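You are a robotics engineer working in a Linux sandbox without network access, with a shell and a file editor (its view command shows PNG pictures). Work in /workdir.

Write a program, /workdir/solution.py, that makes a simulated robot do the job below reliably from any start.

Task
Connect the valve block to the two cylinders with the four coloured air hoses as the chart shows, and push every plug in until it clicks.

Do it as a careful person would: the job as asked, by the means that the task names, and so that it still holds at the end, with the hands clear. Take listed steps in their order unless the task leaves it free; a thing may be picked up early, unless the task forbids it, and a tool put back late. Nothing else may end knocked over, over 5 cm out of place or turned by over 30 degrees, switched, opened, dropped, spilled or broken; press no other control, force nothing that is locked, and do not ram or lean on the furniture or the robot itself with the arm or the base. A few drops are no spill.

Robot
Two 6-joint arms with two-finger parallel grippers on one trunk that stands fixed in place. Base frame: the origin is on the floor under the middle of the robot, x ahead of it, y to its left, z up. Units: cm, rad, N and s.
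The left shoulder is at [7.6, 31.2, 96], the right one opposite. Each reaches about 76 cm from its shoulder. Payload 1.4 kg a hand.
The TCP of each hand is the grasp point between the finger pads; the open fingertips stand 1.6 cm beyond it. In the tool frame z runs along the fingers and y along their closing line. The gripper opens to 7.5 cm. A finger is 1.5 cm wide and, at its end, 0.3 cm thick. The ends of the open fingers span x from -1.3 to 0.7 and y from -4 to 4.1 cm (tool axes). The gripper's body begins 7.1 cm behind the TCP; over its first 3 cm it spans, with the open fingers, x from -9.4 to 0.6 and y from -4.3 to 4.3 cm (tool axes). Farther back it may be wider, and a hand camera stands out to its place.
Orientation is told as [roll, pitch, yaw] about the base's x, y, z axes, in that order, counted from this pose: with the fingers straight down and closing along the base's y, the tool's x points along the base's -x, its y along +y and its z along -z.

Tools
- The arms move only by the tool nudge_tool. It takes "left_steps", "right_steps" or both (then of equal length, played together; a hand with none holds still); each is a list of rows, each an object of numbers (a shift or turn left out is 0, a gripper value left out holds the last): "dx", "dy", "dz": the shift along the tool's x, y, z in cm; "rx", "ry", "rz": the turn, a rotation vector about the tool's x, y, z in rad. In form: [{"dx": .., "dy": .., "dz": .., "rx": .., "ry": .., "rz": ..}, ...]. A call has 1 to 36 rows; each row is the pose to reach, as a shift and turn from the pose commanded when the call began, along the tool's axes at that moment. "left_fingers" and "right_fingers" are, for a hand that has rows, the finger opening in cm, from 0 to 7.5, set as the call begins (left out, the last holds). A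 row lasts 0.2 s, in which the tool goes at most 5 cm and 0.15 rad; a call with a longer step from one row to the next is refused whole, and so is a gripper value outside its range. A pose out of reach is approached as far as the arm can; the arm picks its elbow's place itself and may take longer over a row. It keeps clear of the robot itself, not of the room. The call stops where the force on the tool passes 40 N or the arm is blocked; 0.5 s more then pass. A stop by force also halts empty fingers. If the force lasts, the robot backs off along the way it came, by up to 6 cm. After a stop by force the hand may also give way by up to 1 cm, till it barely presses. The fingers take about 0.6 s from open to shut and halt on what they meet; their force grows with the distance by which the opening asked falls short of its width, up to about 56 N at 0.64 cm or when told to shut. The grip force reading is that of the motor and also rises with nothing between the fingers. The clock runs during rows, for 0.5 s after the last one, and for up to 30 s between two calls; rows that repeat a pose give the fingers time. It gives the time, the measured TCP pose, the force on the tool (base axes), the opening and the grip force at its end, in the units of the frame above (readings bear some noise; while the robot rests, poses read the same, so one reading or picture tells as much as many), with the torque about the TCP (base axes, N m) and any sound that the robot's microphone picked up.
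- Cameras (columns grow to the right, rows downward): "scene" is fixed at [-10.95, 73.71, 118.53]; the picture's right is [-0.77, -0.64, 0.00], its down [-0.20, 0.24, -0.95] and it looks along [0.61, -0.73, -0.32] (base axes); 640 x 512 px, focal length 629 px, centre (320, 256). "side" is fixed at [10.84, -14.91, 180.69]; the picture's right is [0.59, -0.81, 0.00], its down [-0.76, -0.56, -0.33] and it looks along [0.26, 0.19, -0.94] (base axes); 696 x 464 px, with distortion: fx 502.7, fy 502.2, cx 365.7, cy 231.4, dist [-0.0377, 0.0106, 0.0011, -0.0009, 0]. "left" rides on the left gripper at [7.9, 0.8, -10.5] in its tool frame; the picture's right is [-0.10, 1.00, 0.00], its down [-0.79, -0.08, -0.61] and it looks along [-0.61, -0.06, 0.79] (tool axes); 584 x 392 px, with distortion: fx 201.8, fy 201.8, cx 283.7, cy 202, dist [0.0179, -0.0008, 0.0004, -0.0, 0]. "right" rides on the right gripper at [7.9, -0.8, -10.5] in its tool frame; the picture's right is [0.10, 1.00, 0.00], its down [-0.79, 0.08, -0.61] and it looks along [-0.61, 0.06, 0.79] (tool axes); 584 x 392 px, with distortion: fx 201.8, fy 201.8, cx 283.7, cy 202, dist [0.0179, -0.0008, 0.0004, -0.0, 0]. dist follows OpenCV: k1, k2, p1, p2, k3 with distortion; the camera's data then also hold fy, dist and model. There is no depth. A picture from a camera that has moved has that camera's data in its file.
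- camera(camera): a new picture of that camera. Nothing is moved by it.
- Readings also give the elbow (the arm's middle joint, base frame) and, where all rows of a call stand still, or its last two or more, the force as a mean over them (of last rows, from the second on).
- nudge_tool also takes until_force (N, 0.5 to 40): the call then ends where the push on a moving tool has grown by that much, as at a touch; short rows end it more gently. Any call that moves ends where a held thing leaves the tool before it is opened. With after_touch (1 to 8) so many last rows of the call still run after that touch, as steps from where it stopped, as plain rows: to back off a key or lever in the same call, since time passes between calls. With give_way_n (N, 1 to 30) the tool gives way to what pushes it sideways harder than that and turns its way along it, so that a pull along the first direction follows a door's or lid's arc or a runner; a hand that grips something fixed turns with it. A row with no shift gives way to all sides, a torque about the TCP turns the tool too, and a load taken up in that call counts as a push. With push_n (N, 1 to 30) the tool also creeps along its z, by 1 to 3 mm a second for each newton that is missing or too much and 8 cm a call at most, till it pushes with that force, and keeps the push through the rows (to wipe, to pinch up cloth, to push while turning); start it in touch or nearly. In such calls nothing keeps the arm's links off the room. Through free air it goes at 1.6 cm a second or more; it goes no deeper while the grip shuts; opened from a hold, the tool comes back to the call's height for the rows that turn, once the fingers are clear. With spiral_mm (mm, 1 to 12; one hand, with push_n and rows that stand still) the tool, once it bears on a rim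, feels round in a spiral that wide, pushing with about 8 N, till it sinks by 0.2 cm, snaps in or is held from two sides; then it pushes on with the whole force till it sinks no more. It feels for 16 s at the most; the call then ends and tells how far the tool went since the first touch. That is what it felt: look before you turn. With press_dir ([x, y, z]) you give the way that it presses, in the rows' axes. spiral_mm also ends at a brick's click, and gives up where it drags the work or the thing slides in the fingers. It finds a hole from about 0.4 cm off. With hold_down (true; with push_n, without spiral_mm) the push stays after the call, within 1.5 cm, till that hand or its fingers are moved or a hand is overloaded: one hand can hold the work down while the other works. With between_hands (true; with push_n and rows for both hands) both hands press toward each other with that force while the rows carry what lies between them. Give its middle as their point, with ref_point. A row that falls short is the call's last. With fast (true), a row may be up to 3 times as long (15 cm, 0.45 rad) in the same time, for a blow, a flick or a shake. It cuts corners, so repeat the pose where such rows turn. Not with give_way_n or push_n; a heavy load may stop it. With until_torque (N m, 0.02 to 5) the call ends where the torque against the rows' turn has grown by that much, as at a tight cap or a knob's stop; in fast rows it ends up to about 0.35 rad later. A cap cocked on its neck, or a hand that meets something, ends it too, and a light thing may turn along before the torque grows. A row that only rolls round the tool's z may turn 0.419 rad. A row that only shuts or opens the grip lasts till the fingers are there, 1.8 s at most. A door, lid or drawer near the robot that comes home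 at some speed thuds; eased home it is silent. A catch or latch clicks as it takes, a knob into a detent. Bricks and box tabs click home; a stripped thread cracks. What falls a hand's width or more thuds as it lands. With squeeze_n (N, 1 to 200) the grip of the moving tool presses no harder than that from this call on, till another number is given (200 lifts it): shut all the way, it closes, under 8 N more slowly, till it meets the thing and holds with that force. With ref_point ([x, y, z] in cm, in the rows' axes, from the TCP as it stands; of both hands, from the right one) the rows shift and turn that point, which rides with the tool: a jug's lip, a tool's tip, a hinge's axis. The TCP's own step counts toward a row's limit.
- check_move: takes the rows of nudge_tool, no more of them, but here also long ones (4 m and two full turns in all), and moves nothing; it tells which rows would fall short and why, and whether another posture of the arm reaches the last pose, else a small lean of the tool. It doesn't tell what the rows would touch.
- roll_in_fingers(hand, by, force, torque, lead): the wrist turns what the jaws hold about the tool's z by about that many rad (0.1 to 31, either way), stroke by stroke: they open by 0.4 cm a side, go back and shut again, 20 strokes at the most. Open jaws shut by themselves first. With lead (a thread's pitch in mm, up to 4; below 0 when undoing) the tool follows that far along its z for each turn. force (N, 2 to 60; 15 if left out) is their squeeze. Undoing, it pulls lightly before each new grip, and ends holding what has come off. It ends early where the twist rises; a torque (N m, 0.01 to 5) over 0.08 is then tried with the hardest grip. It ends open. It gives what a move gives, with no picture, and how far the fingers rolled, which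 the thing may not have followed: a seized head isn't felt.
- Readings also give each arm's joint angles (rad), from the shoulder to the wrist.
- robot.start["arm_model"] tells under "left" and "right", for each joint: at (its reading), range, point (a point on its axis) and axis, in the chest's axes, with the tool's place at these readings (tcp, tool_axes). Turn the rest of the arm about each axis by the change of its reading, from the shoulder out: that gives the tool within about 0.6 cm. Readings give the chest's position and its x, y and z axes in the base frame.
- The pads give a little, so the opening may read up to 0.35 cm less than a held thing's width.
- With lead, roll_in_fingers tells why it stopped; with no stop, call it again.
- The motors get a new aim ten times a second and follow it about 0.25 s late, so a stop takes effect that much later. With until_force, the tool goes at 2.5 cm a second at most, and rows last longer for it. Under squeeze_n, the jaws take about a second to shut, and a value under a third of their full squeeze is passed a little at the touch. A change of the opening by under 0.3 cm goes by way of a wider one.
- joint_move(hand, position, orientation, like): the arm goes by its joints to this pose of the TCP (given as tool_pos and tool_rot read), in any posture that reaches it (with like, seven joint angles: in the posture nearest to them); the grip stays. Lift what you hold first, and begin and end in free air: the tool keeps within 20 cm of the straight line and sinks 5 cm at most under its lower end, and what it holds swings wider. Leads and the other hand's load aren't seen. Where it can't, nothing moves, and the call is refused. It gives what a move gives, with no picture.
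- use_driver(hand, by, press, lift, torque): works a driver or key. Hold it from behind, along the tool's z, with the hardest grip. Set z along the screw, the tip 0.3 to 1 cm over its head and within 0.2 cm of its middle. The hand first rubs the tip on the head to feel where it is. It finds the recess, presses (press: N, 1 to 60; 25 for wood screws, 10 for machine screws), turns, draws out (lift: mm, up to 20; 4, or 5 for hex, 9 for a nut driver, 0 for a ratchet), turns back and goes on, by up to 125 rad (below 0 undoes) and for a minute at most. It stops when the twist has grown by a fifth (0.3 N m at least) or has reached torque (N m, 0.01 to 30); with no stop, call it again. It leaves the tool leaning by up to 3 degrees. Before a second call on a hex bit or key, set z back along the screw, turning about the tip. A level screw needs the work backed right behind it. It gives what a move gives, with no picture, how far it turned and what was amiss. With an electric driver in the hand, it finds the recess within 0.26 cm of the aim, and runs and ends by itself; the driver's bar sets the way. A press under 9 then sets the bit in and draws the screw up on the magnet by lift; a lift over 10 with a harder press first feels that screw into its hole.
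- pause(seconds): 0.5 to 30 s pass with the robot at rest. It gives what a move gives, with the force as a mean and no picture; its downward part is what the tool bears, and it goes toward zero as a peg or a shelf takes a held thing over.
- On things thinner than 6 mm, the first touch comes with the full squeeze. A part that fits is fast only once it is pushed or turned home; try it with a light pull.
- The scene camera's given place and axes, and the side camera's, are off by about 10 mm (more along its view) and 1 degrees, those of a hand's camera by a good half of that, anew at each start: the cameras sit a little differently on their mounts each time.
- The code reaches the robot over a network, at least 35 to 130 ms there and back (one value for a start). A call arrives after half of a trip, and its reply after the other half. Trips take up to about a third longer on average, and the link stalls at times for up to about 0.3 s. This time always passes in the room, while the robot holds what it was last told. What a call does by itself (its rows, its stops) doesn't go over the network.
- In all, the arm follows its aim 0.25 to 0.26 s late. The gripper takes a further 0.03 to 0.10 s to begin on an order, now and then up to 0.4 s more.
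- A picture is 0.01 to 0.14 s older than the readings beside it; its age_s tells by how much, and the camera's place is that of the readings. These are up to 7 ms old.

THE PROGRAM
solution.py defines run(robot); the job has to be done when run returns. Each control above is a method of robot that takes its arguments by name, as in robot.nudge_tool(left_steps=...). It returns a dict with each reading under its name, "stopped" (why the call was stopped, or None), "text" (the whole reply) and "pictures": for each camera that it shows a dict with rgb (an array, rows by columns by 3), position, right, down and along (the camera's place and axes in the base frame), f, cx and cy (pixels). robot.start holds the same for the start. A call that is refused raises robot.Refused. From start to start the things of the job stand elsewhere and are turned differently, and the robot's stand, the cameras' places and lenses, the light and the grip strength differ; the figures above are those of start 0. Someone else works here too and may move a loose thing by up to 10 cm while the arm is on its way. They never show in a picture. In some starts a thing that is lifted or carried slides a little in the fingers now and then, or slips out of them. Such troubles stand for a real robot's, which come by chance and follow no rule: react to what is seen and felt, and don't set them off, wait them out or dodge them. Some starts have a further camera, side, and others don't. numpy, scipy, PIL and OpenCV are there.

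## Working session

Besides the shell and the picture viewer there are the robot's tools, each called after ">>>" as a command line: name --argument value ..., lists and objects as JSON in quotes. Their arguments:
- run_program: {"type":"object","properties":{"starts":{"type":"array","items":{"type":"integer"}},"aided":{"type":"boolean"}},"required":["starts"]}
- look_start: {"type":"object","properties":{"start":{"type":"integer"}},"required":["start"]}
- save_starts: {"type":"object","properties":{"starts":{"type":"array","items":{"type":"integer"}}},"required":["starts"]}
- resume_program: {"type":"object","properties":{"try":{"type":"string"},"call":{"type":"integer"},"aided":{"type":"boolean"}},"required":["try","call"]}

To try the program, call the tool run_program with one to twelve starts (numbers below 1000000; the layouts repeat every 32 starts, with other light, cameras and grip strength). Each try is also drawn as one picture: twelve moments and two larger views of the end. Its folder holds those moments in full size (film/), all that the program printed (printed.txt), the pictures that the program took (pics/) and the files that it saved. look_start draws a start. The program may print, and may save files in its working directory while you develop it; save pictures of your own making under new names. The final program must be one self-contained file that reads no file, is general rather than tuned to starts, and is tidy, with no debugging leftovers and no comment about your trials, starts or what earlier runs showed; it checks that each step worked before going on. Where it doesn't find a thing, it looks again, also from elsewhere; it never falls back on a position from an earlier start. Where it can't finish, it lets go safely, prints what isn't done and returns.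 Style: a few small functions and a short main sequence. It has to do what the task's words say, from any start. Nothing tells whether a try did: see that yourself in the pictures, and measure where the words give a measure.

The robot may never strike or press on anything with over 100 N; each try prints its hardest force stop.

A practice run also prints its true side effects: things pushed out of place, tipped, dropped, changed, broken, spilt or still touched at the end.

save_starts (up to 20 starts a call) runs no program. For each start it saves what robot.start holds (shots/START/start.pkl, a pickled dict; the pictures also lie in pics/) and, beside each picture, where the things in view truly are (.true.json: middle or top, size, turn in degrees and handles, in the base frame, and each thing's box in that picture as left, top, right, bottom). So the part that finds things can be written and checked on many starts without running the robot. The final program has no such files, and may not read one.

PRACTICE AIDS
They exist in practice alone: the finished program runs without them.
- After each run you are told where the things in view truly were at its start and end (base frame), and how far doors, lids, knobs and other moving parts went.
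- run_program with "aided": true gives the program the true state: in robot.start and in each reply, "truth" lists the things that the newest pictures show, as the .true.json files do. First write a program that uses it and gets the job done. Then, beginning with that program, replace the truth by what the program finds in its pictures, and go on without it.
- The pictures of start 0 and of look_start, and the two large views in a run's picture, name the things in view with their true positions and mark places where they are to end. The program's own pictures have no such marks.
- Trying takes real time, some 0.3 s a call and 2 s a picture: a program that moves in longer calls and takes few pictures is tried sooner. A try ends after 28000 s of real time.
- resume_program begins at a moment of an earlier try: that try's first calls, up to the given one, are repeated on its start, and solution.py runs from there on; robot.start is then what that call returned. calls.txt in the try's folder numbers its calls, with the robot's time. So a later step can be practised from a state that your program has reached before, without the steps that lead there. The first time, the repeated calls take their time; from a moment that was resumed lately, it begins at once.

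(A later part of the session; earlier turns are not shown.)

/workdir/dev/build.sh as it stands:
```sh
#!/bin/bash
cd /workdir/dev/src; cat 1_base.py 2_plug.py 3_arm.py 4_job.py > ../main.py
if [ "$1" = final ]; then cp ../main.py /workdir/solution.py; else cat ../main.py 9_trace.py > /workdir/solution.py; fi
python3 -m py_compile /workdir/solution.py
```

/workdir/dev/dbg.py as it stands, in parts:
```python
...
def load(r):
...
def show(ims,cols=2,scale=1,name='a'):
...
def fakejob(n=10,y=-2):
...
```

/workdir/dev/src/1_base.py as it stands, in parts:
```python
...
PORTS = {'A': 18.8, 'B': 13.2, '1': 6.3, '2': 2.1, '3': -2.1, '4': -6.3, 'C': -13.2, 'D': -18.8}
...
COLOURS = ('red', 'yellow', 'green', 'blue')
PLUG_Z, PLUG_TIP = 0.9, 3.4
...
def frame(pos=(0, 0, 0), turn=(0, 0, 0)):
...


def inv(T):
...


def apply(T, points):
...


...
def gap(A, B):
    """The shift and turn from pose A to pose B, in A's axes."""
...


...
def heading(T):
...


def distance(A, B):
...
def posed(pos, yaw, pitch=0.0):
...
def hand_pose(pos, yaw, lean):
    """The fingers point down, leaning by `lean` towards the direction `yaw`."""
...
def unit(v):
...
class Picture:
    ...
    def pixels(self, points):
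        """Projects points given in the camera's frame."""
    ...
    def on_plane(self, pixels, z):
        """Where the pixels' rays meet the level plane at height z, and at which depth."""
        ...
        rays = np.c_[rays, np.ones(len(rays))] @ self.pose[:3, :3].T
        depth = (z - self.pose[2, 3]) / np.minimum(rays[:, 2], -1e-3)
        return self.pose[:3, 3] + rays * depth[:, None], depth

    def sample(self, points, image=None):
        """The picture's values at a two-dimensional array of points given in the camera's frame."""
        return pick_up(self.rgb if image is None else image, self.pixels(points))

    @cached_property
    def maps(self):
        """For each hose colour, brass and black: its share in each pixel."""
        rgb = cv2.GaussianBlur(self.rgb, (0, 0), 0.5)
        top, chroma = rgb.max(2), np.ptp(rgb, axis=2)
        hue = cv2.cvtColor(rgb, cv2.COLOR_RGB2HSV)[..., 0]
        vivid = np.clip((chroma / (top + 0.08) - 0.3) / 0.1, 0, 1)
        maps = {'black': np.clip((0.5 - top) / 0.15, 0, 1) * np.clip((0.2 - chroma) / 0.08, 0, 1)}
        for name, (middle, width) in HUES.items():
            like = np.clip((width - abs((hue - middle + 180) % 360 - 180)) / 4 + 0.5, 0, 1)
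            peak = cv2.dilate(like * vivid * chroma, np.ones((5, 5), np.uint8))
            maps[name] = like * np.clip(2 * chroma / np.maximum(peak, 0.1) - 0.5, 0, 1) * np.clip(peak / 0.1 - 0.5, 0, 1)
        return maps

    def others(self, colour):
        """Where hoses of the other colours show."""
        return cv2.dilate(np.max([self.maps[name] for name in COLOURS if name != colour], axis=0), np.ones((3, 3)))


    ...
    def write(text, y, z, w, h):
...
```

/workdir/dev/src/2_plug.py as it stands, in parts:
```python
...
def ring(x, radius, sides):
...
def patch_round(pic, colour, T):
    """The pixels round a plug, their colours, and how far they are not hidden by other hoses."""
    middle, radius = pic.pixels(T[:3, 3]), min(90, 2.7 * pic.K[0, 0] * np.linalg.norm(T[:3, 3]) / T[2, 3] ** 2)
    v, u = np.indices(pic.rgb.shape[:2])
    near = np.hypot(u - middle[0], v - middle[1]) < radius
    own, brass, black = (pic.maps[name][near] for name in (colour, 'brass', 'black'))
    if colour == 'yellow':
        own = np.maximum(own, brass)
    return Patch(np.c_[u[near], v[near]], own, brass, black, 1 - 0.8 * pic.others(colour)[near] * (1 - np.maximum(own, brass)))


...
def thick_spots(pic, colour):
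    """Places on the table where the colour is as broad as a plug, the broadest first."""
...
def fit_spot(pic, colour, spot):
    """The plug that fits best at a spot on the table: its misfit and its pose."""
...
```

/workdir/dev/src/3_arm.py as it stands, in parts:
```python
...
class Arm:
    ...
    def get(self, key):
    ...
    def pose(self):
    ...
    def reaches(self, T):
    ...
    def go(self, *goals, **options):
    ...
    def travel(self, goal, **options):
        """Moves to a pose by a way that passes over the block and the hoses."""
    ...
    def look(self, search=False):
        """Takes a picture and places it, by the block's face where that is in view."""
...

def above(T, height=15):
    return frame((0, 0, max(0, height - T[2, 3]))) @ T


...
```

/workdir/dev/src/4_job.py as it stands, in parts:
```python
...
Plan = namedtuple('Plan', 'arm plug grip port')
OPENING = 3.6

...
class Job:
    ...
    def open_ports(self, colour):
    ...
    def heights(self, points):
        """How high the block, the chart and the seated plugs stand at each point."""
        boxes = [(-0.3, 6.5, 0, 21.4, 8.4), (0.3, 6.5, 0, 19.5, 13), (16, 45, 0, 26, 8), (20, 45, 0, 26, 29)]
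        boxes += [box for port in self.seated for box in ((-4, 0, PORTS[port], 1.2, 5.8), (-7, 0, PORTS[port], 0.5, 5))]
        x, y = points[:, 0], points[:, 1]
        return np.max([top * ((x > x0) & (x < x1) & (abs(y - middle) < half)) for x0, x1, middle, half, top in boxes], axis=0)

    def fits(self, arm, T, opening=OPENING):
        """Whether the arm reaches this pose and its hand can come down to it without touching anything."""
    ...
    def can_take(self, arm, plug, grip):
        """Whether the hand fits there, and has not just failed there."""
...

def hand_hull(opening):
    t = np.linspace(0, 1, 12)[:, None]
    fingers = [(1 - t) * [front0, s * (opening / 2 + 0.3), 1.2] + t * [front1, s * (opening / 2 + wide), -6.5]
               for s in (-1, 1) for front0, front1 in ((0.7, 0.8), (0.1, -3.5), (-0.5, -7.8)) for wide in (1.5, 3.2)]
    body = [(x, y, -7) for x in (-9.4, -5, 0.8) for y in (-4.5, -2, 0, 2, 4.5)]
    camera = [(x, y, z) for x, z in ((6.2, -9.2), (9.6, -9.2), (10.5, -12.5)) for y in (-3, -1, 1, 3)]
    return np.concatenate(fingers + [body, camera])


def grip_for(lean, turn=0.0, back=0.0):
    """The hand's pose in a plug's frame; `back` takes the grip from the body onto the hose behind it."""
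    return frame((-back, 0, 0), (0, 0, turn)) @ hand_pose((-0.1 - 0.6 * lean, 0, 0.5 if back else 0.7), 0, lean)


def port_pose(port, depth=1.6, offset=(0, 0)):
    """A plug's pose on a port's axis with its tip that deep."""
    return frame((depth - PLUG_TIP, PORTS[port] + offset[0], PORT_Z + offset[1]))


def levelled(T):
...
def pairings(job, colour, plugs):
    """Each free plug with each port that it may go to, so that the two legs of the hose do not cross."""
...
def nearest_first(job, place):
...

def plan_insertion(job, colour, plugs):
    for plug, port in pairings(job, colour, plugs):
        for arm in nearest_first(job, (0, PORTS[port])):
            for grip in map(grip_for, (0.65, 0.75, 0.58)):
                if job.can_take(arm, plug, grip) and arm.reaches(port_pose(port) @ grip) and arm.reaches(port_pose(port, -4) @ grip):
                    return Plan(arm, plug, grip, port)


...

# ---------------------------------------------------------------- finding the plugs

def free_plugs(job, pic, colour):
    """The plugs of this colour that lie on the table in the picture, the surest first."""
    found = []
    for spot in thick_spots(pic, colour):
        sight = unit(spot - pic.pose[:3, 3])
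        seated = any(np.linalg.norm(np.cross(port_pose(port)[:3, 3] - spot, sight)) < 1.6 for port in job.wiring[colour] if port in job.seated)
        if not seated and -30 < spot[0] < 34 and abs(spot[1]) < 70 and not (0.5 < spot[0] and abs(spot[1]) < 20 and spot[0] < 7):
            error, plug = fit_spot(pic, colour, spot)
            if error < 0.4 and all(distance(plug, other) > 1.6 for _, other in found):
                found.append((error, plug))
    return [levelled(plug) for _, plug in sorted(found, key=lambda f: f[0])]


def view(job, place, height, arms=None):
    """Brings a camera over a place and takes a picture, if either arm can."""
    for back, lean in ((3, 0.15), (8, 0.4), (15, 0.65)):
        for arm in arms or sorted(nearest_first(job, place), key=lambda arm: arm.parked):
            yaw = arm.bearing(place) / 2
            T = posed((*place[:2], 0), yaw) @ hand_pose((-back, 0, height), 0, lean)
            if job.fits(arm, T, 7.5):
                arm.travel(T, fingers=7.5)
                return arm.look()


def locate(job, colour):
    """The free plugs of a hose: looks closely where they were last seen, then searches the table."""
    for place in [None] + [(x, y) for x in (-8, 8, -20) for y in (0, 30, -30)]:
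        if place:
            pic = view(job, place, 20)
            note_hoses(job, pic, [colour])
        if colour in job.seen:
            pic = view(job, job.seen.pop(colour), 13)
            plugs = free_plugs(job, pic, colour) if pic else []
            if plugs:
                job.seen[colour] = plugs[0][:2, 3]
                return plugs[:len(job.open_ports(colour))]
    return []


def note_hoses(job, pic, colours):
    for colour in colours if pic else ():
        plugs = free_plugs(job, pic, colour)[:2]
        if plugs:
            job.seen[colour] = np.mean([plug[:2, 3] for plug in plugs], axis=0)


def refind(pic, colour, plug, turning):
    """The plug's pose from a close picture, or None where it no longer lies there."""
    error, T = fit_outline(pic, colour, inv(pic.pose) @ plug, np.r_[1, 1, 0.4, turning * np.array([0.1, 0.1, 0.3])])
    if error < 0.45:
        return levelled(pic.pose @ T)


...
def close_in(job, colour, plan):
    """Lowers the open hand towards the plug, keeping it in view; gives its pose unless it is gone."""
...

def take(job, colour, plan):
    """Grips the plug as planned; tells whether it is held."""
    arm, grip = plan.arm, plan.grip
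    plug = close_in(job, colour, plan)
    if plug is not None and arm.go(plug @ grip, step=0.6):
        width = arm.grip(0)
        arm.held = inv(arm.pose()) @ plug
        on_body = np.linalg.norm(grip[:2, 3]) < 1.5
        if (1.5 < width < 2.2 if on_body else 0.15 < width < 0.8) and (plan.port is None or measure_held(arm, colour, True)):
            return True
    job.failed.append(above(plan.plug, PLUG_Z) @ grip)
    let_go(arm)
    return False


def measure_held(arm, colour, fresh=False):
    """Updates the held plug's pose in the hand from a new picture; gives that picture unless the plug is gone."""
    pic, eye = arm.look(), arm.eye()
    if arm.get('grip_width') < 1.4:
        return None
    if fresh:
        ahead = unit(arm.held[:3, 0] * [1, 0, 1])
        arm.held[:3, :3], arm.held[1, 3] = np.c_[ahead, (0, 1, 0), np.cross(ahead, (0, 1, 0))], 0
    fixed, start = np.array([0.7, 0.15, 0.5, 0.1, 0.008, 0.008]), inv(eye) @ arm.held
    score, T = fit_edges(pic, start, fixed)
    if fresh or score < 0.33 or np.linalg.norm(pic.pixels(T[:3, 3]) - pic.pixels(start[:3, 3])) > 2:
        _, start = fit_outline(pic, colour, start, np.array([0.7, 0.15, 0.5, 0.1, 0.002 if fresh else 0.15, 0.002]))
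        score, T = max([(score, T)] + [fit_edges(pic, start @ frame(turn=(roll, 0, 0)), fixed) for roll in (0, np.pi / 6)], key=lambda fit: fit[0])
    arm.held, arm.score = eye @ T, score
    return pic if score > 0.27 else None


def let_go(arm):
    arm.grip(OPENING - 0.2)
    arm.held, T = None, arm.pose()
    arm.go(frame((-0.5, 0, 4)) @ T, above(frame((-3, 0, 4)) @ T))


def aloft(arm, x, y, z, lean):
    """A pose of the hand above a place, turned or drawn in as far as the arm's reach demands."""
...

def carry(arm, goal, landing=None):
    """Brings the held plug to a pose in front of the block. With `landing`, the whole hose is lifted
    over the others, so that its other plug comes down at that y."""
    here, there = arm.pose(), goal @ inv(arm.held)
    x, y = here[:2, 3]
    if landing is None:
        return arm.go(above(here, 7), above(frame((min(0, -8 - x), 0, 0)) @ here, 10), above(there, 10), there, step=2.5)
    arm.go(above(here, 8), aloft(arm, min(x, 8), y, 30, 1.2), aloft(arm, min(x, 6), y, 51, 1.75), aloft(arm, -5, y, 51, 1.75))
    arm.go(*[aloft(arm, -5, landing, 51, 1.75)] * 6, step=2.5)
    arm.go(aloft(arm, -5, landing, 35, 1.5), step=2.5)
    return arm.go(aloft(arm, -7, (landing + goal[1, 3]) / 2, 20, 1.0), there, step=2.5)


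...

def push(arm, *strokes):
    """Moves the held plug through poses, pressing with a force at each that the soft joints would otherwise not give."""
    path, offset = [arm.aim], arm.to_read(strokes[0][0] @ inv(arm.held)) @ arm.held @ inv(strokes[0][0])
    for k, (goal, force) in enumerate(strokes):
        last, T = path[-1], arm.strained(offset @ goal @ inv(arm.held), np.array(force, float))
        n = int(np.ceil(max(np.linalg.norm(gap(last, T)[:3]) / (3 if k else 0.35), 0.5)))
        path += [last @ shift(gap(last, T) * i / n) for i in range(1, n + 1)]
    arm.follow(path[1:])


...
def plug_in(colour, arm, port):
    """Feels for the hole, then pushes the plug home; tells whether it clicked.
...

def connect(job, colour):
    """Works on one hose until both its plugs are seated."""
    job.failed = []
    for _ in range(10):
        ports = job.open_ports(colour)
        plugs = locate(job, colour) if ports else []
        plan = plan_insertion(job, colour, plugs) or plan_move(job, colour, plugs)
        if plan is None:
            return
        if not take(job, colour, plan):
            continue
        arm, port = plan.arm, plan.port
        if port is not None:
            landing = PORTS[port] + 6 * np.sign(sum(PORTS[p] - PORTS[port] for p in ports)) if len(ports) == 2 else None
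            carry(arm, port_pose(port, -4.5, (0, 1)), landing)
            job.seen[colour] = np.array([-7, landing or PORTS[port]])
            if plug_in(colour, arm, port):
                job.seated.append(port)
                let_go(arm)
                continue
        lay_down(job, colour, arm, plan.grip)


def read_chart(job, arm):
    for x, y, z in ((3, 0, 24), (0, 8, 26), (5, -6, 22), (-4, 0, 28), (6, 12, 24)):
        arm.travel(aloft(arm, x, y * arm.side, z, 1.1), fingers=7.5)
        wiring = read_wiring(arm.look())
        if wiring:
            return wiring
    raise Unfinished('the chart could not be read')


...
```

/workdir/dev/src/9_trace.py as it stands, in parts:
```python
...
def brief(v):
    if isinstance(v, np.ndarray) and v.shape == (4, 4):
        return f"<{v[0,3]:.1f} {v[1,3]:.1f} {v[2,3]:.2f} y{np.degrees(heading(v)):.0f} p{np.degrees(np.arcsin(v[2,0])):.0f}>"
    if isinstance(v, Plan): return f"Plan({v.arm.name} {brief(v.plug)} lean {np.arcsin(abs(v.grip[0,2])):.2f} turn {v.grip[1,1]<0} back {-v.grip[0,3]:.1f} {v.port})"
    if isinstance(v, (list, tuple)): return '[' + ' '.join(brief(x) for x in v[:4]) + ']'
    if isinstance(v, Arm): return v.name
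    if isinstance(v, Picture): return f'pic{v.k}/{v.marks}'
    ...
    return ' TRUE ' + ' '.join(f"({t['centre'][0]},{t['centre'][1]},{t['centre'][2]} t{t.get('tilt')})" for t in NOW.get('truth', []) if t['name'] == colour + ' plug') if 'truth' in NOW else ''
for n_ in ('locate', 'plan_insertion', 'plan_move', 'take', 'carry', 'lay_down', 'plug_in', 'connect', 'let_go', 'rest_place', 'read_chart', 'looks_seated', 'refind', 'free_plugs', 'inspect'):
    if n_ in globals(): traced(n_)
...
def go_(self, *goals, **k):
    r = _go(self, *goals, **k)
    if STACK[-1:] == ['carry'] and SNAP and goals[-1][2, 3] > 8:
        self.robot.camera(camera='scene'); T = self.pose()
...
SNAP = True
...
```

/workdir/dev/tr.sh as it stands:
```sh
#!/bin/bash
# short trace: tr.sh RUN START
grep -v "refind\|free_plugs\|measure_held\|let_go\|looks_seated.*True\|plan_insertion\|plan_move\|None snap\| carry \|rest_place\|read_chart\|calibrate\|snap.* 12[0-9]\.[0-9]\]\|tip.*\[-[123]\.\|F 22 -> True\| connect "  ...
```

View /workdir/dev/out/a.png

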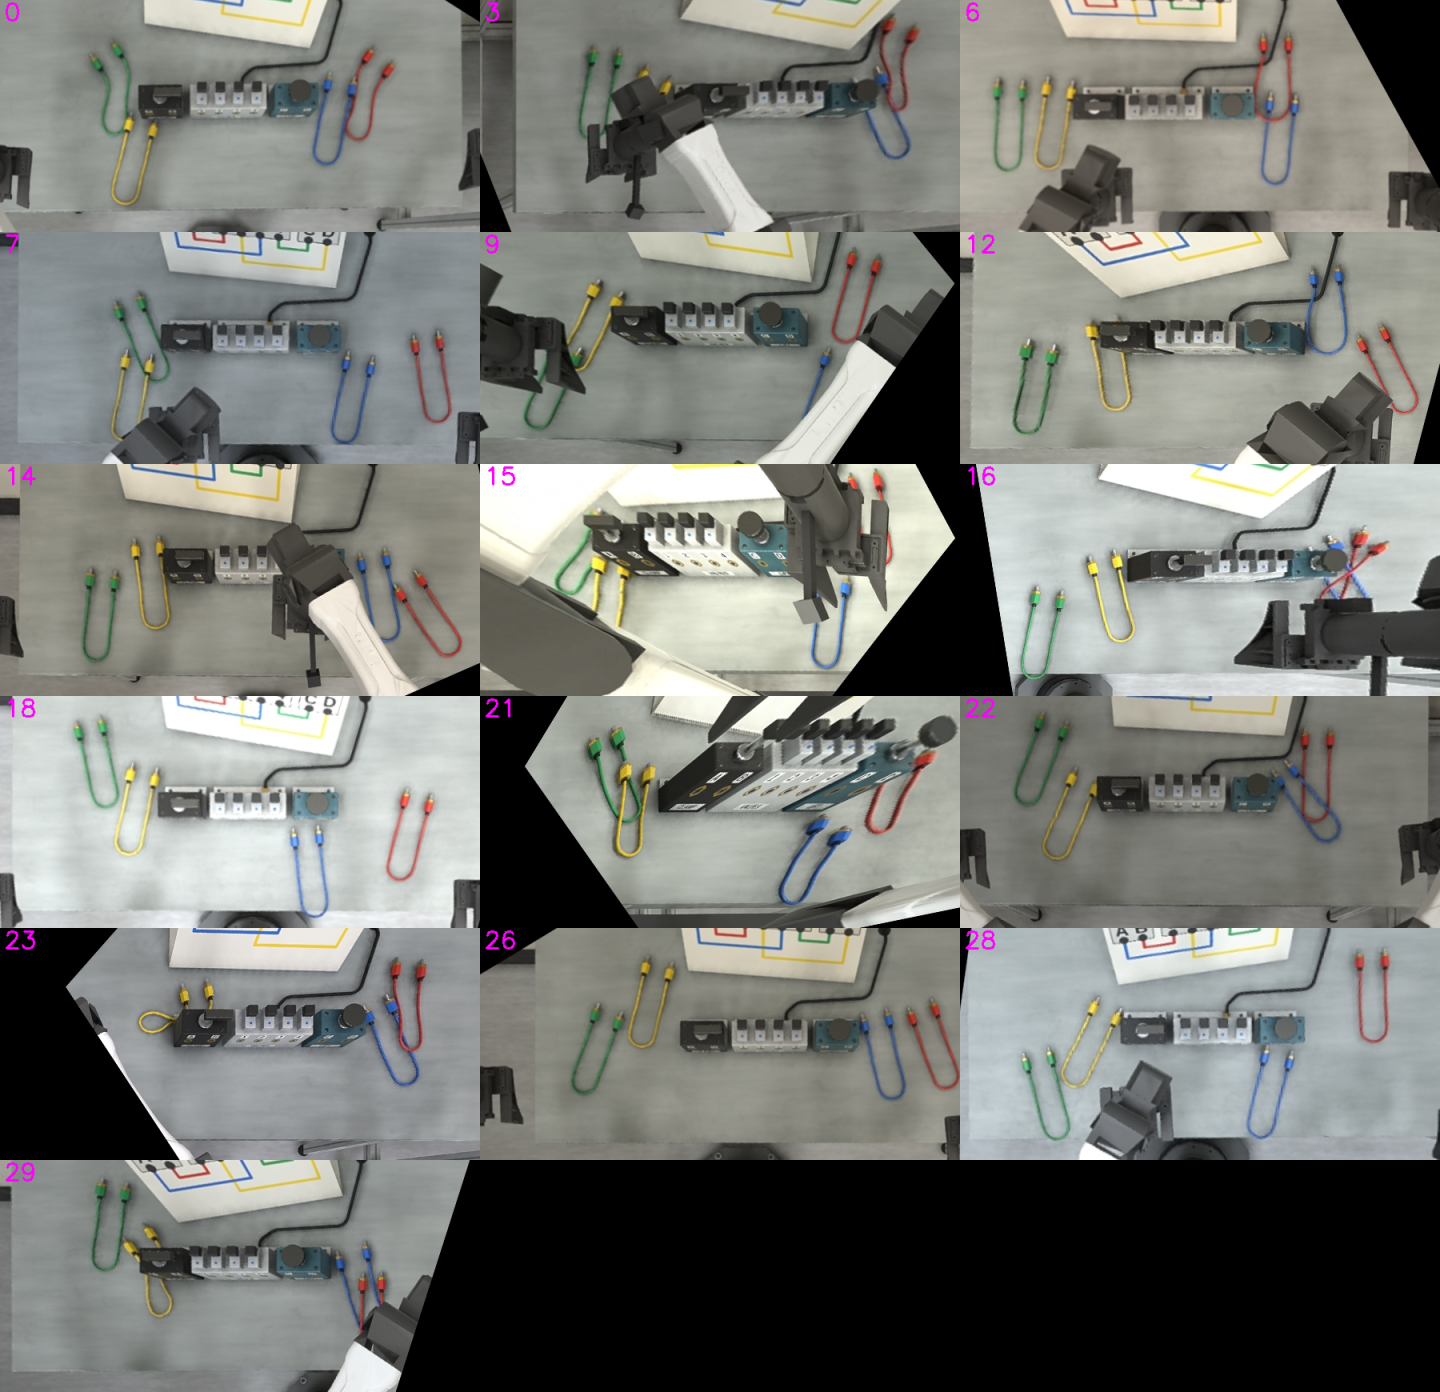

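```bash
cd /workdir/dev; python3 - <<'E'
s=open('src/1_base.py').read()
s=s.replace('''    def others(self, colour):
        """Where hoses of the other colours show."""
        return cv2.dilate(np.max([self.maps[name] for name in COLOURS if name != colour], axis=0), np.ones((3, 3)))
''','''    @cached_property
    def others(self):
        """For each hose colour: where the other hoses show. For None: where any hose does."""
        return {colour: cv2.dilate(np.max([self.maps[name] for name in COLOURS if name != colour], axis=0), np.ones((3, 3)))
                for colour in (*COLOURS, None)}
''')
open('src/1_base.py','w').write(s)
s=open('src/2_plug.py').read()
s=s.replace("pic.others(colour)","pic.others[colour]")
s=s.rstrip('\n')+'''


def hose_points(pic, colour):
    """Poses along the middle of the hose, about 1 cm apart, as if it lay on the table."""
    width = cv2.distanceTransform((pic.maps[colour] > 0.5).astype(np.uint8), cv2.DIST_L2, 5)
    v, u = np.nonzero((width > 1.3) & (width > cv2.dilate(width, np.ones((3, 3))) - 0.4))
    if not len(u):
        return []
    places, depth = pic.on_plane(np.c_[u, v], 0.5)
    places = places[(depth < 40) & (width[v, u] * depth / pic.K[0, 0] < 0.6)]
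    yaws, poses = np.radians(np.arange(-90, 90, 6)), []
    lines = np.linspace(-1.6, 1.6, 9)[:, None] * np.c_[np.cos(yaws), np.sin(yaws), 0 * yaws][:, None]
    for place in places[np.unique(places.round(), axis=0, return_index=True)[1]]:
        along = pic.sample(apply(inv(pic.pose), place + lines), np.minimum(width, 3) / 3).mean(1)
        if along.max() > 0.45:
            poses.append(posed(place, yaws[along.argmax()]))
    return poses


def clutter(pic, image, T, inner):
    """How much of the room that the fingers need round T is taken up; `inner` leaves out the middle."""
    x, y = np.meshgrid(np.linspace(-1.6, 1.2, 8), [s * v for s in (-1, 1) for v in np.linspace(inner, 2.2, 8)])
    flat = apply(posed(T[:3, 3], heading(T)), np.stack([x, y, 0 * x], -1)) * (1, 1, 0)
    return max(pic.sample(apply(inv(pic.pose), flat + (0, 0, z)), image).mean() for z in (0.5, 1.5))


'''
open('src/2_plug.py','w').write(s)
s=open('src/3_arm.py').read()
s=s.replace("def above(T, height=15):","def above(T, height=16.5):")
open('src/3_arm.py','w').write(s)

s=open('src/4_job.py').read()
def sub(a,b,new):
    global s
    i=s.index(a); k=s.index(b) if b else len(s)
    s=s[:i]+new+s[k:]
s=s.replace("OPENING = 3.6","OPENING = 3.1")
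s=s.replace("((-4, 0, PORTS[port], 1.2, 5.8), (-7, 0, PORTS[port], 0.5, 5))","((-3.1, 0, PORTS[port], 1.0, 5.4), (-6, 0, PORTS[port], 0.3, 4.6))")
sub('def hand_hull(','def port_pose(','''def hand_hull(opening):
    z = np.linspace(1.2, -6.5, 14)
    front, thick = np.interp(-z, (-1.2, 3.5, 5.5), (-0.5, -4.8, -9.2)), np.interp(-z, (-1.2, 2, 5), (0.3, 0.7, 2.1))
    fingers = [np.c_[0.7 + a * (front - 0.7), s * (opening / 2 + b * thick), z] for s in (-1, 1) for a in np.linspace(0, 1, 5) for b in (0, 0.5, 1)]
    body = [(x, y, -7) for x in (-9.4, -5, 0.8) for y in (-4.5, -2, 0, 2, 4.5)]
    camera = [(x, y, z) for x, z in ((6.2, -9.2), (9.6, -9.2), (10.5, -12.5)) for y in (-3, -1, 1, 3)]
    return np.concatenate(fingers + [body, camera])


def grip_for(lean, turn=0.0, back=0.1):
    """The hand's pose in a plug's frame."""
    return frame(turn=(0, 0, turn)) @ hand_pose((-back - 0.6 * lean, 0, 0.7), 0, lean)


''')
sub('def plan_insertion(','# ---------------------------------------------------------------- finding the plugs','''def reaches_port(arm, port, grip):
    return arm.reaches(port_pose(port) @ grip) and arm.reaches(port_pose(port, -4) @ grip)


def is_clear(pic, colour, plug):
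    return clutter(pic, pic.others[colour], plug, 0) < 0.06


def plan_insertion(job, colour, pairs):
    """A grip with which one arm takes a plug from the table straight into its port."""
    for plug, port in pairs:
        for arm in nearest_first(job, (0, PORTS[port])):
            for grip in [grip_for(lean, 0, back) for back in (0.1, 0.4) for lean in (0.65, 0.75, 0.58)]:
                if job.can_take(arm, plug, grip) and reaches_port(arm, port, grip):
                    return Plan(arm, plug, grip, port)


def plan_move(job, plugs):
    """Any grip on a plug's body, to lay it in a better place."""
    for lean, turn in ((0.3, 0), (0.6, 0), (0.3, np.pi), (0, 0), (0, np.pi), (0.75, 0), (0.6, np.pi)):
        for plug in plugs:
            for arm in nearest_first(job, plug[:2, 3]):
                if job.can_take(arm, plug, grip_for(lean, turn)):
                    return Plan(arm, plug, grip_for(lean, turn), None)


def plan_tug(job, colour, pic, plugs):
    """A grip on a free stretch of the hose itself, as near behind a plug as may be."""
    options = []
    for point in hose_points(pic, colour):
        plug = min(plugs, key=lambda plug: distance(plug @ frame((-4.5, 0, 0)), point)) if plugs else point @ frame((6, 0, 0.4))
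        cost = distance(plug @ frame((-4.5, 0, 0)), point) + 2 * abs(gap(plug, point)[1]) if plugs else abs(point[0, 3] + 14)
        seated_leg = any(abs(point[1, 3] - PORTS[port]) < 3 and point[0, 3] > -14 for port in job.wiring[colour] if port in job.seated)
        if distance(plug, point) > 3.4 and on_table(point[:2, 3]):
            options.append((cost + 60 * clutter(pic, pic.others[None], point, 0.9) + 5 * seated_leg, point, plug))
    for _, point, plug in sorted(options, key=lambda option: option[0]):
        for lean in (0.3, 0.6, 0):
            for turn in (0, np.pi):
                grip = inv(above(plug, PLUG_Z)) @ point @ hand_pose((0, 0, 0.9), turn, lean)
                for arm in nearest_first(job, point[:2, 3]):
                    if job.can_take(arm, plug, grip):
                        return Plan(arm, above(plug, PLUG_Z), grip, None)


def plan_step(job, colour, pic, plugs):
    """What to do next with a hose: plugs that lie clear of the other hoses are gripped first."""
    clear = [plug for plug in plugs if is_clear(pic, colour, plug)]
    pairs = pairings(job, colour, plugs)
    return (plan_insertion(job, colour, [pair for pair in pairs if is_clear(pic, colour, pair[0])]) or plan_move(job, clear)
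            or plan_tug(job, colour, pic, plugs) or plan_insertion(job, colour, pairs) or plan_move(job, plugs))


def rest_place(job, colour, arm, grip, pic=None):
    """Where to lay a plug so that a hand can take it from there into its port."""
    ports, (valve, cylinder) = job.open_ports(colour), (PORTS[port] for port in job.wiring[colour])
    takers = [a for a in job.arms if reaches_port(a, ports[0], grip_for(0.75))]
    if len(ports) == 1:
        target = -8, valve + cylinder - PORTS[ports[0]] + 5.5 * np.sign(2 * PORTS[ports[0]] - valve - cylinder)
    else:
        target = (-4, 31 * arm.side) if arm in takers and arm.pose()[1, 3] * arm.side > 12 else (-8, (valve + cylinder) / 2)
    places = [posed((target[0] + dx, target[1] + dy, PLUG_Z + 0.2), yaw)
              for dx in (0, -3, 4, 8) for dy in np.arange(-12, 12.1, 1.5) for yaw in (0, -0.5, 0.5, -1.1, 1.1, -1.7, 1.7)]

    def cost(place):
        crowded = max(clutter(pic, pic.others[colour], place @ frame((0, side, 0)), 0) for side in (-1, 1)) if pic else 0
        return np.hypot(*(place[:2, 3] - target)) + 8 * abs(heading(place)) + 80 * crowded
    places = [place for place in sorted(places, key=cost) if (place @ grip)[0, 3] > -19 and not job.heights(apply(place, ring(4, 2, 6))).any()]
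    for picky in (True, False):
        for place in places:
            if job.fits(arm, place @ grip) and not (picky and not any(job.fits(a, place @ grip_for(0.65)) for a in takers)):
                return place
    return posed((*(arm.pose() @ inv(grip))[:2, 3], PLUG_Z + 0.2), heading(arm.pose() @ inv(grip)))


''')
sub('def free_plugs(','def view(','''def on_table(place):
    return -26 < place[0] < 34 and abs(place[1]) < 70 and not (0.5 < place[0] < 6 and abs(place[1]) < 20)


def free_plugs(job, pic, colour):
    """The plugs of this colour that lie on the table in the picture, the surest first."""
    found, elsewhere = [], [port_pose(port) for port in job.wiring[colour] if port in job.seated]
    elsewhere += [arm.pose() @ arm.held for arm in job.arms if arm.held is not None]
    for spot in thick_spots(pic, colour):
        sight = unit(spot - pic.pose[:3, 3])
        if on_table(spot) and all(np.linalg.norm(np.cross(plug[:3, 3] - spot, sight)) > 1.6 for plug in elsewhere):
            error, plug = fit_spot(pic, colour, spot)
            if error < 0.4 and all(distance(plug, other) > 1.6 for _, other in found):
                found.append((error, plug))
    return [levelled(plug) for _, plug in sorted(found, key=lambda f: f[0])][:len(job.open_ports(colour))]


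''')
sub('def locate(','def refind(','''def locate(job, colour):
    """A close picture of a hose and its free plugs. It begins where they were last seen, then searches the table."""
    last = job.seen.get(colour, np.zeros(2))
    places = sorted(((x, y) for x in (-18, -6, 10) for y in (-38, -20, 0, 20, 38)), key=lambda place: np.hypot(*(last - place)))
    points = []
    for place in [None] + places:
        if place:
            pic = view(job, place, 19)
            note_hoses(job, pic, [colour])
            points = max(points, [T for T in hose_points(pic, colour) if on_table(T[:2, 3])] if pic else [], key=len)
        if colour in job.seen:
            pic = view(job, job.seen.pop(colour), 13)
            plugs = free_plugs(job, pic, colour) if pic else []
            if plugs:
                job.seen[colour] = plugs[0][:2, 3]
                return pic, plugs
    return view(job, np.median([T[:2, 3] for T in points], axis=0), 16) if points else None, []


def note_hoses(job, pic, colours):
    for colour in colours if pic else ():
        plugs = free_plugs(job, pic, colour)
        if plugs:
            job.seen[colour] = np.mean([plug[:2, 3] for plug in plugs], axis=0)


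''')
sub('def take(','def measure_held(','''def take(job, colour, plan):
    """Grips the plug or its hose as planned; tells whether it is held."""
    arm, plug, grip, port = plan
    on_body = np.linalg.norm(grip[:2, 3]) < 1.5
    if on_body:
        plug = close_in(job, colour, plan)
    else:
        arm.travel(above(plug @ grip, 6), fingers=OPENING)
    if plug is not None and arm.go(plug @ grip, step=0.6):
        width = arm.grip(0)
        arm.held = inv(arm.pose()) @ plug
        if (1.5 < width < 2.2 if on_body else 0.15 < width < 0.8) and (port is None or measure_held(arm, colour, True)):
            return True
    job.failed.append(above(plan.plug, PLUG_Z) @ grip)
    let_go(arm)
    return False


''')
s=s.replace("arm.grip(OPENING - 0.2)","arm.grip(OPENING)")
sub('def carry(','def push(','''def carry(arm, there):
    """Brings the hand to a pose, low over the table where the block allows it."""
    here = arm.pose()
    height = 11 if max(here[0, 3], there[0, 3]) < 0 else 20
    arm.go(above(here, 7), above(here, height), above(there, height), there, step=2.5)


def swing(arm, there, landing):
    """Lifts the whole hose over the others by its plug, and lowers it at y = `landing` on the way to a pose."""
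    x, y = arm.pose()[:2, 3]
    arm.go(above(arm.pose(), 8), aloft(arm, min(x, 10), y, 30, 1.2), aloft(arm, min(x, 6), y, 51, 1.75), aloft(arm, -5, y, 51, 1.75))
    arm.go(aloft(arm, -5, landing, 51, 1.75), step=2.5)
    arm.go(*[aloft(arm, -5, landing, 51, 1.75)] * 4, aloft(arm, -5, landing, 40, 1.75), step=1.5)
    arm.go(aloft(arm, -5, landing, 32, 1.4), aloft(arm, -7, (landing + there[1, 3]) / 2, 20, 1.0), there, step=2.5)


def lay_down(job, colour, arm, grip):
    """Lays the held plug on a free spot of the table."""
    place = rest_place(job, colour, arm, grip)
    if len(job.open_ports(colour)) == 2 and np.linalg.norm(grip[:2, 3]) < 8 and distance(arm.pose(), place) > 16:
        swing(arm, above(place @ grip, 11), place[1, 3])
    else:
        carry(arm, above(place @ grip, 11))
    place = rest_place(job, colour, arm, grip, arm.look())
    arm.go(above(place @ grip, 6), step=2.5)
    arm.go(place @ grip, step=1)
    job.seen[colour] = place[:2, 3]
    let_go(arm)


def bring_to_port(job, colour, arm, port):
    """Brings the held plug in front of its port; tells whether the other leg lies on the side of its own port."""
    there = port_pose(port, -4.5, (0, 1)) @ inv(arm.held)
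    span = sum(PORTS[other] - PORTS[port] for other in job.open_ports(colour))
    if not span:
        carry(arm, there)
        return True
    landing = PORTS[port] + span / 6
    swing(arm, above(there, 12), landing)
    others = free_plugs(job, arm.look(), colour)
    job.seen[colour] = others[0][:2, 3] if others else np.array([-7, landing + 6 * np.sign(span)])
    arm.go(there, step=2)
    return (job.seen[colour][1] - PORTS[port]) * np.sign(span) > -2


''')
sub('def connect(','def read_chart(','''def connect(job, colour):
    """Works on one hose until both its plugs are seated."""
    job.failed = []
    for _ in range(9):
        if not job.open_ports(colour):
            return
        pic, plugs = locate(job, colour)
        plan = pic and plan_step(job, colour, pic, plugs)
        if not plan:
            return
        if not take(job, colour, plan):
            continue
        if plan.port and bring_to_port(job, colour, plan.arm, plan.port) and plug_in(colour, plan.arm, plan.port):
            job.seated.append(plan.port)
            let_go(plan.arm)
        else:
            lay_down(job, colour, plan.arm, plan.grip)


''')
open('src/4_job.py','w').write(s)
s=open('src/9_trace.py').read()
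s=s.replace("('locate', 'plan_insertion', 'plan_move', 'take', 'carry',","('locate', 'plan_step', 'take', 'carry', 'swing', 'bring_to_port', 'is_clear',")
s=s.replace("STACK[-1:] == ['carry'] and SNAP and goals[-1][2, 3] > 8","STACK[-1:] == ['swing'] and SNAP and 30 < goals[-1][2, 3] < 45")
s=s.replace("back {-v.grip[0,3]:.1f} {v.port})","at {v.grip[0,3]:.1f},{v.grip[1,3]:.1f} {v.port})")
open('src/9_trace.py','w').write(s)
E
sed -i 's/plan_insertion\\|plan_move/plan_step\\|is_clear.*True\\| swing \\|bring_to_port.*True/' tr.sh
./build.sh; python3 - <<'E'
from dbg import *
import time
L=load(19); j=fakejob(); j.seated=list('2D3A4'); ims=[]
for a in j.arms: a.x=[e['x'] for e in L if e['arm']==a.name][-1]
for k in (126,133,136):
    p=pic(L[k]); t=time.time(); P=hose_points(p,'green'); plugs=free_plugs(j,p,'green'); t1=time.time()
    pl=plan_step(j,'green',p,plugs); print(len(P),t1-t,time.time()-t1,[round(clutter(p,p.others['green'],q,0),2) for q in plugs],pl.arm.name,pl.grip[:3,3],pl.port)
    t=time.time(); r=rest_place(j,'green',pl.arm,pl.grip,p); print(r[:3,3],heading(r),time.time()-t)
    im=cv2.imread(L[k]['file'])
    for T in P:
        q=p.pixels(apply(inv(p.pose)@T,[(-.4,0,0),(.4,0,0)])).astype(int); cv2.line(im,tuple(q[0].tolist()),tuple(q[1].tolist()),(255,0,255),1)
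    q=p.pixels(apply(inv(p.pose)@pl.plug@pl.grip,[(0,-1.5,1.2),(0,1.5,1.2)])).astype(int); cv2.line(im,tuple(q[0].tolist()),tuple(q[1].tolist()),(0,0,0),2)
    ims.append(im[::-1,::-1][130:])
show(ims,2)
E
```

```text
70 0.22029399871826172 0.04733419418334961 [np.float32(0.37)] right [-13.23  -0.45  -1.07] None
[-4.84 -7.69  1.1 ] 0.24839375514098608 0.4746065139770508
72 0.17076826095581055 0.05025768280029297 [np.float32(0.4)] right [-11.79   3.27   0.42] None
[ -8.  -11.8   1.1] 1.1 0.4222841262817383
58 0.16801142692565918 0.059394121170043945 [np.float32(0.31)] left [-7.92 -0.47  0.09] None
[-11.  -10.3   1.1] 0.5 0.6891493797302246
```

View /workdir/dev/out/a.png

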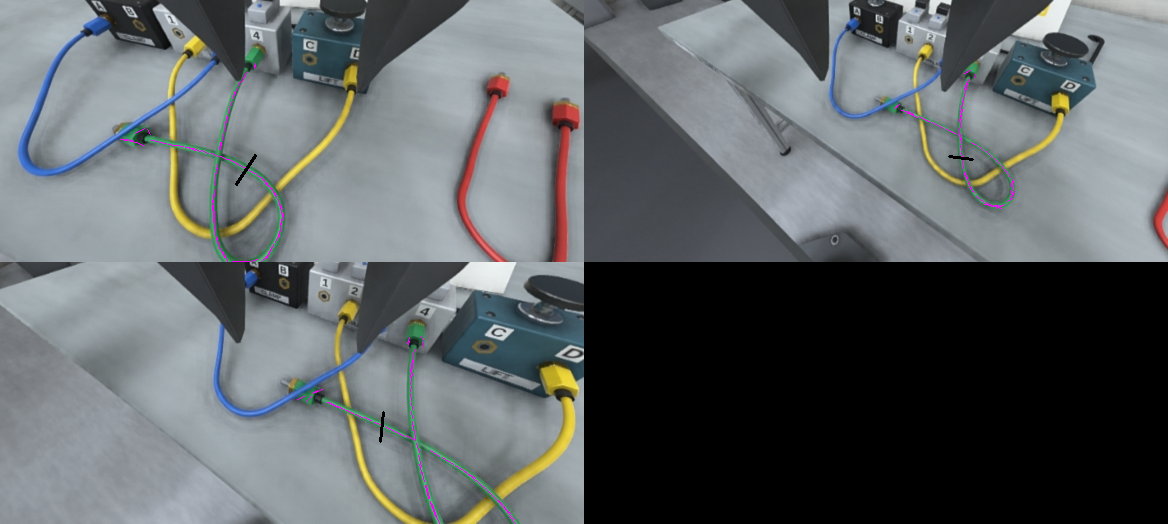

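```bash
cd /workdir/dev; python3 - <<'E'
s=open('src/4_job.py').read()
s=s.replace("+ 2 * abs(gap(plug, point)[1]) if plugs","+ abs(gap(plug, point)[1]) + abs(gap(point, plug)[1]) if plugs")
open('src/4_job.py','w').write(s)
E
./build.sh
```

```text
(no output)
```

>>> run_program --starts '[23,16,3,22]' --aided true

```text
start 23: the program ran to its end; ended at 1009 s after 649 calls; force stops 1, the hardest at 40 N; side effects: none; picture: runs/021_start23/film.png
truly, at the start (base frame, cm): red air hose middle [55.3, -39.1, 74.8]; red plug middle [67.4, -35.8, 74.9], turned 21.0 degrees; red plug middle [66.9, -41.9, 74.9], turned 17.0 degrees; yellow air hose middle [55.0, 19.4, 74.9]; yellow plug middle [60.9, 16.7, 74.9], turned -168.0 degrees; yellow plug middle [62.1, 10.7, 74.9], turned 9.0 degrees; blue air hose middle [46.4, -36.6, 74.4]; blue plug middle [55.9, -28.8, 74.9], turned 23.0 degrees; blue plug middle [58.4, -34.4, 74.9], turned 26.0 degrees; green air hose middle [37.9, 46.8, 74.4]; green plug middle [49.9, 44.2, 74.9], turned -27.0 degrees; green plug middle [47.1, 38.7, 74.9], turned -25.0 degrees
truly, at the end (base frame, cm): red air hose middle [35.2, 6.6, 77.2]; red plug middle [46.9, 11.2, 78.5], turned -77.0 degrees; red plug middle [46.9, 4.3, 78.5], turned -64.0 degrees; yellow air hose middle [37.5, -8.2, 76.6]; yellow plug middle [46.9, 0.1, 78.5], turned -3.0 degrees; yellow plug middle [46.9, -20.8, 78.5], turned 66.0 degrees; blue air hose middle [37.5, 4.6, 77.1]; blue plug middle [46.9, 16.8, 78.5], turned -84.0 degrees; blue plug middle [46.6, -4.0, 78.4], turned 83.0 degrees; green air hose middle [32.3, -14.8, 75.8]; green plug middle [37.8, -4.6, 75.1], turned -125.0 degrees; green plug middle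 [46.9, -15.2, 78.5], turned -66.0 degrees
Not connected: port 4
real 1197 cpu 93

start 16: the program ran to its end; ended at 863 s after 555 calls; force stops 1, the hardest at 40 N; side effects: none; picture: runs/021_start16/film.png
truly, at the start (base frame, cm): red air hose middle [48.3, -34.4, 74.8]; red plug middle [59.0, -38.0, 75.2], turned 171.0 degrees; red plug middle [56.3, -42.9, 74.9], turned -133.0 degrees; yellow air hose middle [41.3, 22.2, 74.4]; yellow plug middle [51.9, 28.3, 74.9], turned 15.0 degrees; yellow plug middle [53.5, 22.3, 74.9], turned 18.0 degrees; blue air hose middle [45.7, -35.3, 74.9]; blue plug middle [54.6, -26.8, 74.9], turned -159.0 degrees; blue plug middle [57.3, -31.7, 74.9], turned -149.0 degrees; green air hose middle [32.2, 41.4, 74.4]; green plug middle [44.5, 42.3, 74.9], turned -10.0 degrees; green plug middle [43.3, 36.2, 74.9], turned -10.0 degrees
truly, at the end (base frame, cm): red air hose middle [35.2, 7.7, 76.8]; red plug middle [46.9, 11.2, 78.5], turned -97.0 degrees; red plug middle [46.9, 4.3, 78.5], turned 81.0 degrees; yellow air hose middle [36.3, -10.3, 76.4]; yellow plug middle [46.9, 0.1, 78.5], turned -22.0 degrees; yellow plug middle [46.9, -20.8, 78.5], turned 74.0 degrees; blue air hose middle [36.2, 6.4, 76.8]; blue plug middle [46.9, 16.8, 78.5], turned -83.0 degrees; blue plug middle [46.9, -4.1, 78.4], turned 31.0 degrees; green air hose middle [34.4, -12.8, 75.8]; green plug middle [44.9, -5.8, 74.9], turned -81.0 degrees; green plug middle [46.9, -15.2, 78.5], turned 25.0 degrees
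Not connected: port 4
real 1031 cpu 70

start 3: the program ran to its end; ended at 1145 s after 709 calls; force stops 1, the hardest at 40 N; side effects: none; picture: runs/021_start3/film.png
truly, at the start (base frame, cm): red air hose middle [57.9, -39.0, 74.9]; red plug middle [70.6, -37.5, 74.9], turned 15.0 degrees; red plug middle [68.2, -43.3, 74.9], turned -106.0 degrees; yellow air hose middle [46.3, 24.1, 74.4]; yellow plug middle [58.6, 22.0, 74.9], turned -17.0 degrees; yellow plug middle [55.7, 16.5, 74.9], turned -10.0 degrees; blue air hose middle [45.7, -37.7, 74.4]; blue plug middle [55.2, -29.9, 74.9], turned 23.0 degrees; blue plug middle [57.8, -35.6, 74.9], turned 1.0 degrees; green air hose middle [51.2, 33.3, 74.4]; green plug middle [63.3, 34.4, 74.9], turned -23.0 degrees; green plug middle [62.6, 28.2, 74.9], turned -16.0 degrees
truly, at the end (base frame, cm): red air hose middle [35.7, -0.1, 77.8]; red plug middle [46.9, 6.2, 78.5], turned 93.0 degrees; red plug middle [46.9, -0.7, 78.5], turned -83.0 degrees; yellow air hose middle [36.3, -15.4, 76.4]; yellow plug middle [46.9, -4.9, 78.5], turned 59.0 degrees; yellow plug middle [46.9, -25.8, 78.5], turned -9.0 degrees; blue air hose middle [36.2, 1.4, 76.9]; blue plug middle [46.9, -9.1, 78.5], turned 104.0 degrees; blue plug middle [46.9, 11.8, 78.5], turned 130.0 degrees; green air hose middle [34.4, -15.2, 75.8]; green plug middle [46.9, -13.3, 78.5], turned 73.0 degrees; green plug middle [45.0, -22.0, 74.9], turned 158.0 degrees
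Not connected: port C
real 1241 cpu 98

start 22: the program ran to its end; ended at 470 s after 307 calls; force stops 0; side effects: none; picture: runs/021_start22/film.png
truly, at the start (base frame, cm): red air hose middle [54.1, -28.9, 74.4]; red plug middle [66.0, -26.0, 74.9], turned 0.0 degrees; red plug middle [66.0, -32.2, 74.9], turned -1.0 degrees; yellow air hose middle [44.1, 33.0, 74.4]; yellow plug middle [56.2, 31.2, 74.9], turned -23.0 degrees; yellow plug middle [53.7, 25.5, 74.9], turned -21.0 degrees; blue air hose middle [47.9, -28.4, 74.6]; blue plug middle [55.9, -19.4, 74.9], turned -39.0 degrees; blue plug middle [58.5, -22.8, 74.9], turned -118.0 degrees; green air hose middle [57.6, 40.4, 74.4]; green plug middle [69.8, 39.1, 74.9], turned -21.0 degrees; green plug middle [67.6, 33.3, 74.9], turned -20.0 degrees
truly, at the end (base frame, cm): red air hose middle [35.2, 12.7, 76.7]; red plug middle [46.9, 16.2, 78.5], turned -93.0 degrees; red plug middle [46.9, 9.3, 78.5], turned 68.0 degrees; yellow air hose middle [36.3, -5.4, 76.4]; yellow plug middle [46.9, 5.1, 78.5], turned 71.0 degrees; yellow plug middle [46.9, -15.8, 78.5], turned 88.0 degrees; blue air hose middle [36.2, 11.3, 76.7]; blue plug middle [46.9, 21.8, 78.5], turned 62.0 degrees; blue plug middle [46.9, 0.9, 78.5], turned 88.0 degrees; green air hose middle [35.2, -6.7, 76.5]; green plug middle [46.9, -3.3, 78.5], turned -53.0 degrees; green plug middle [46.9, -10.2, 78.5], turned -52.0 degrees
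All eight plugs clicked home.
real 630 cpu 39
```

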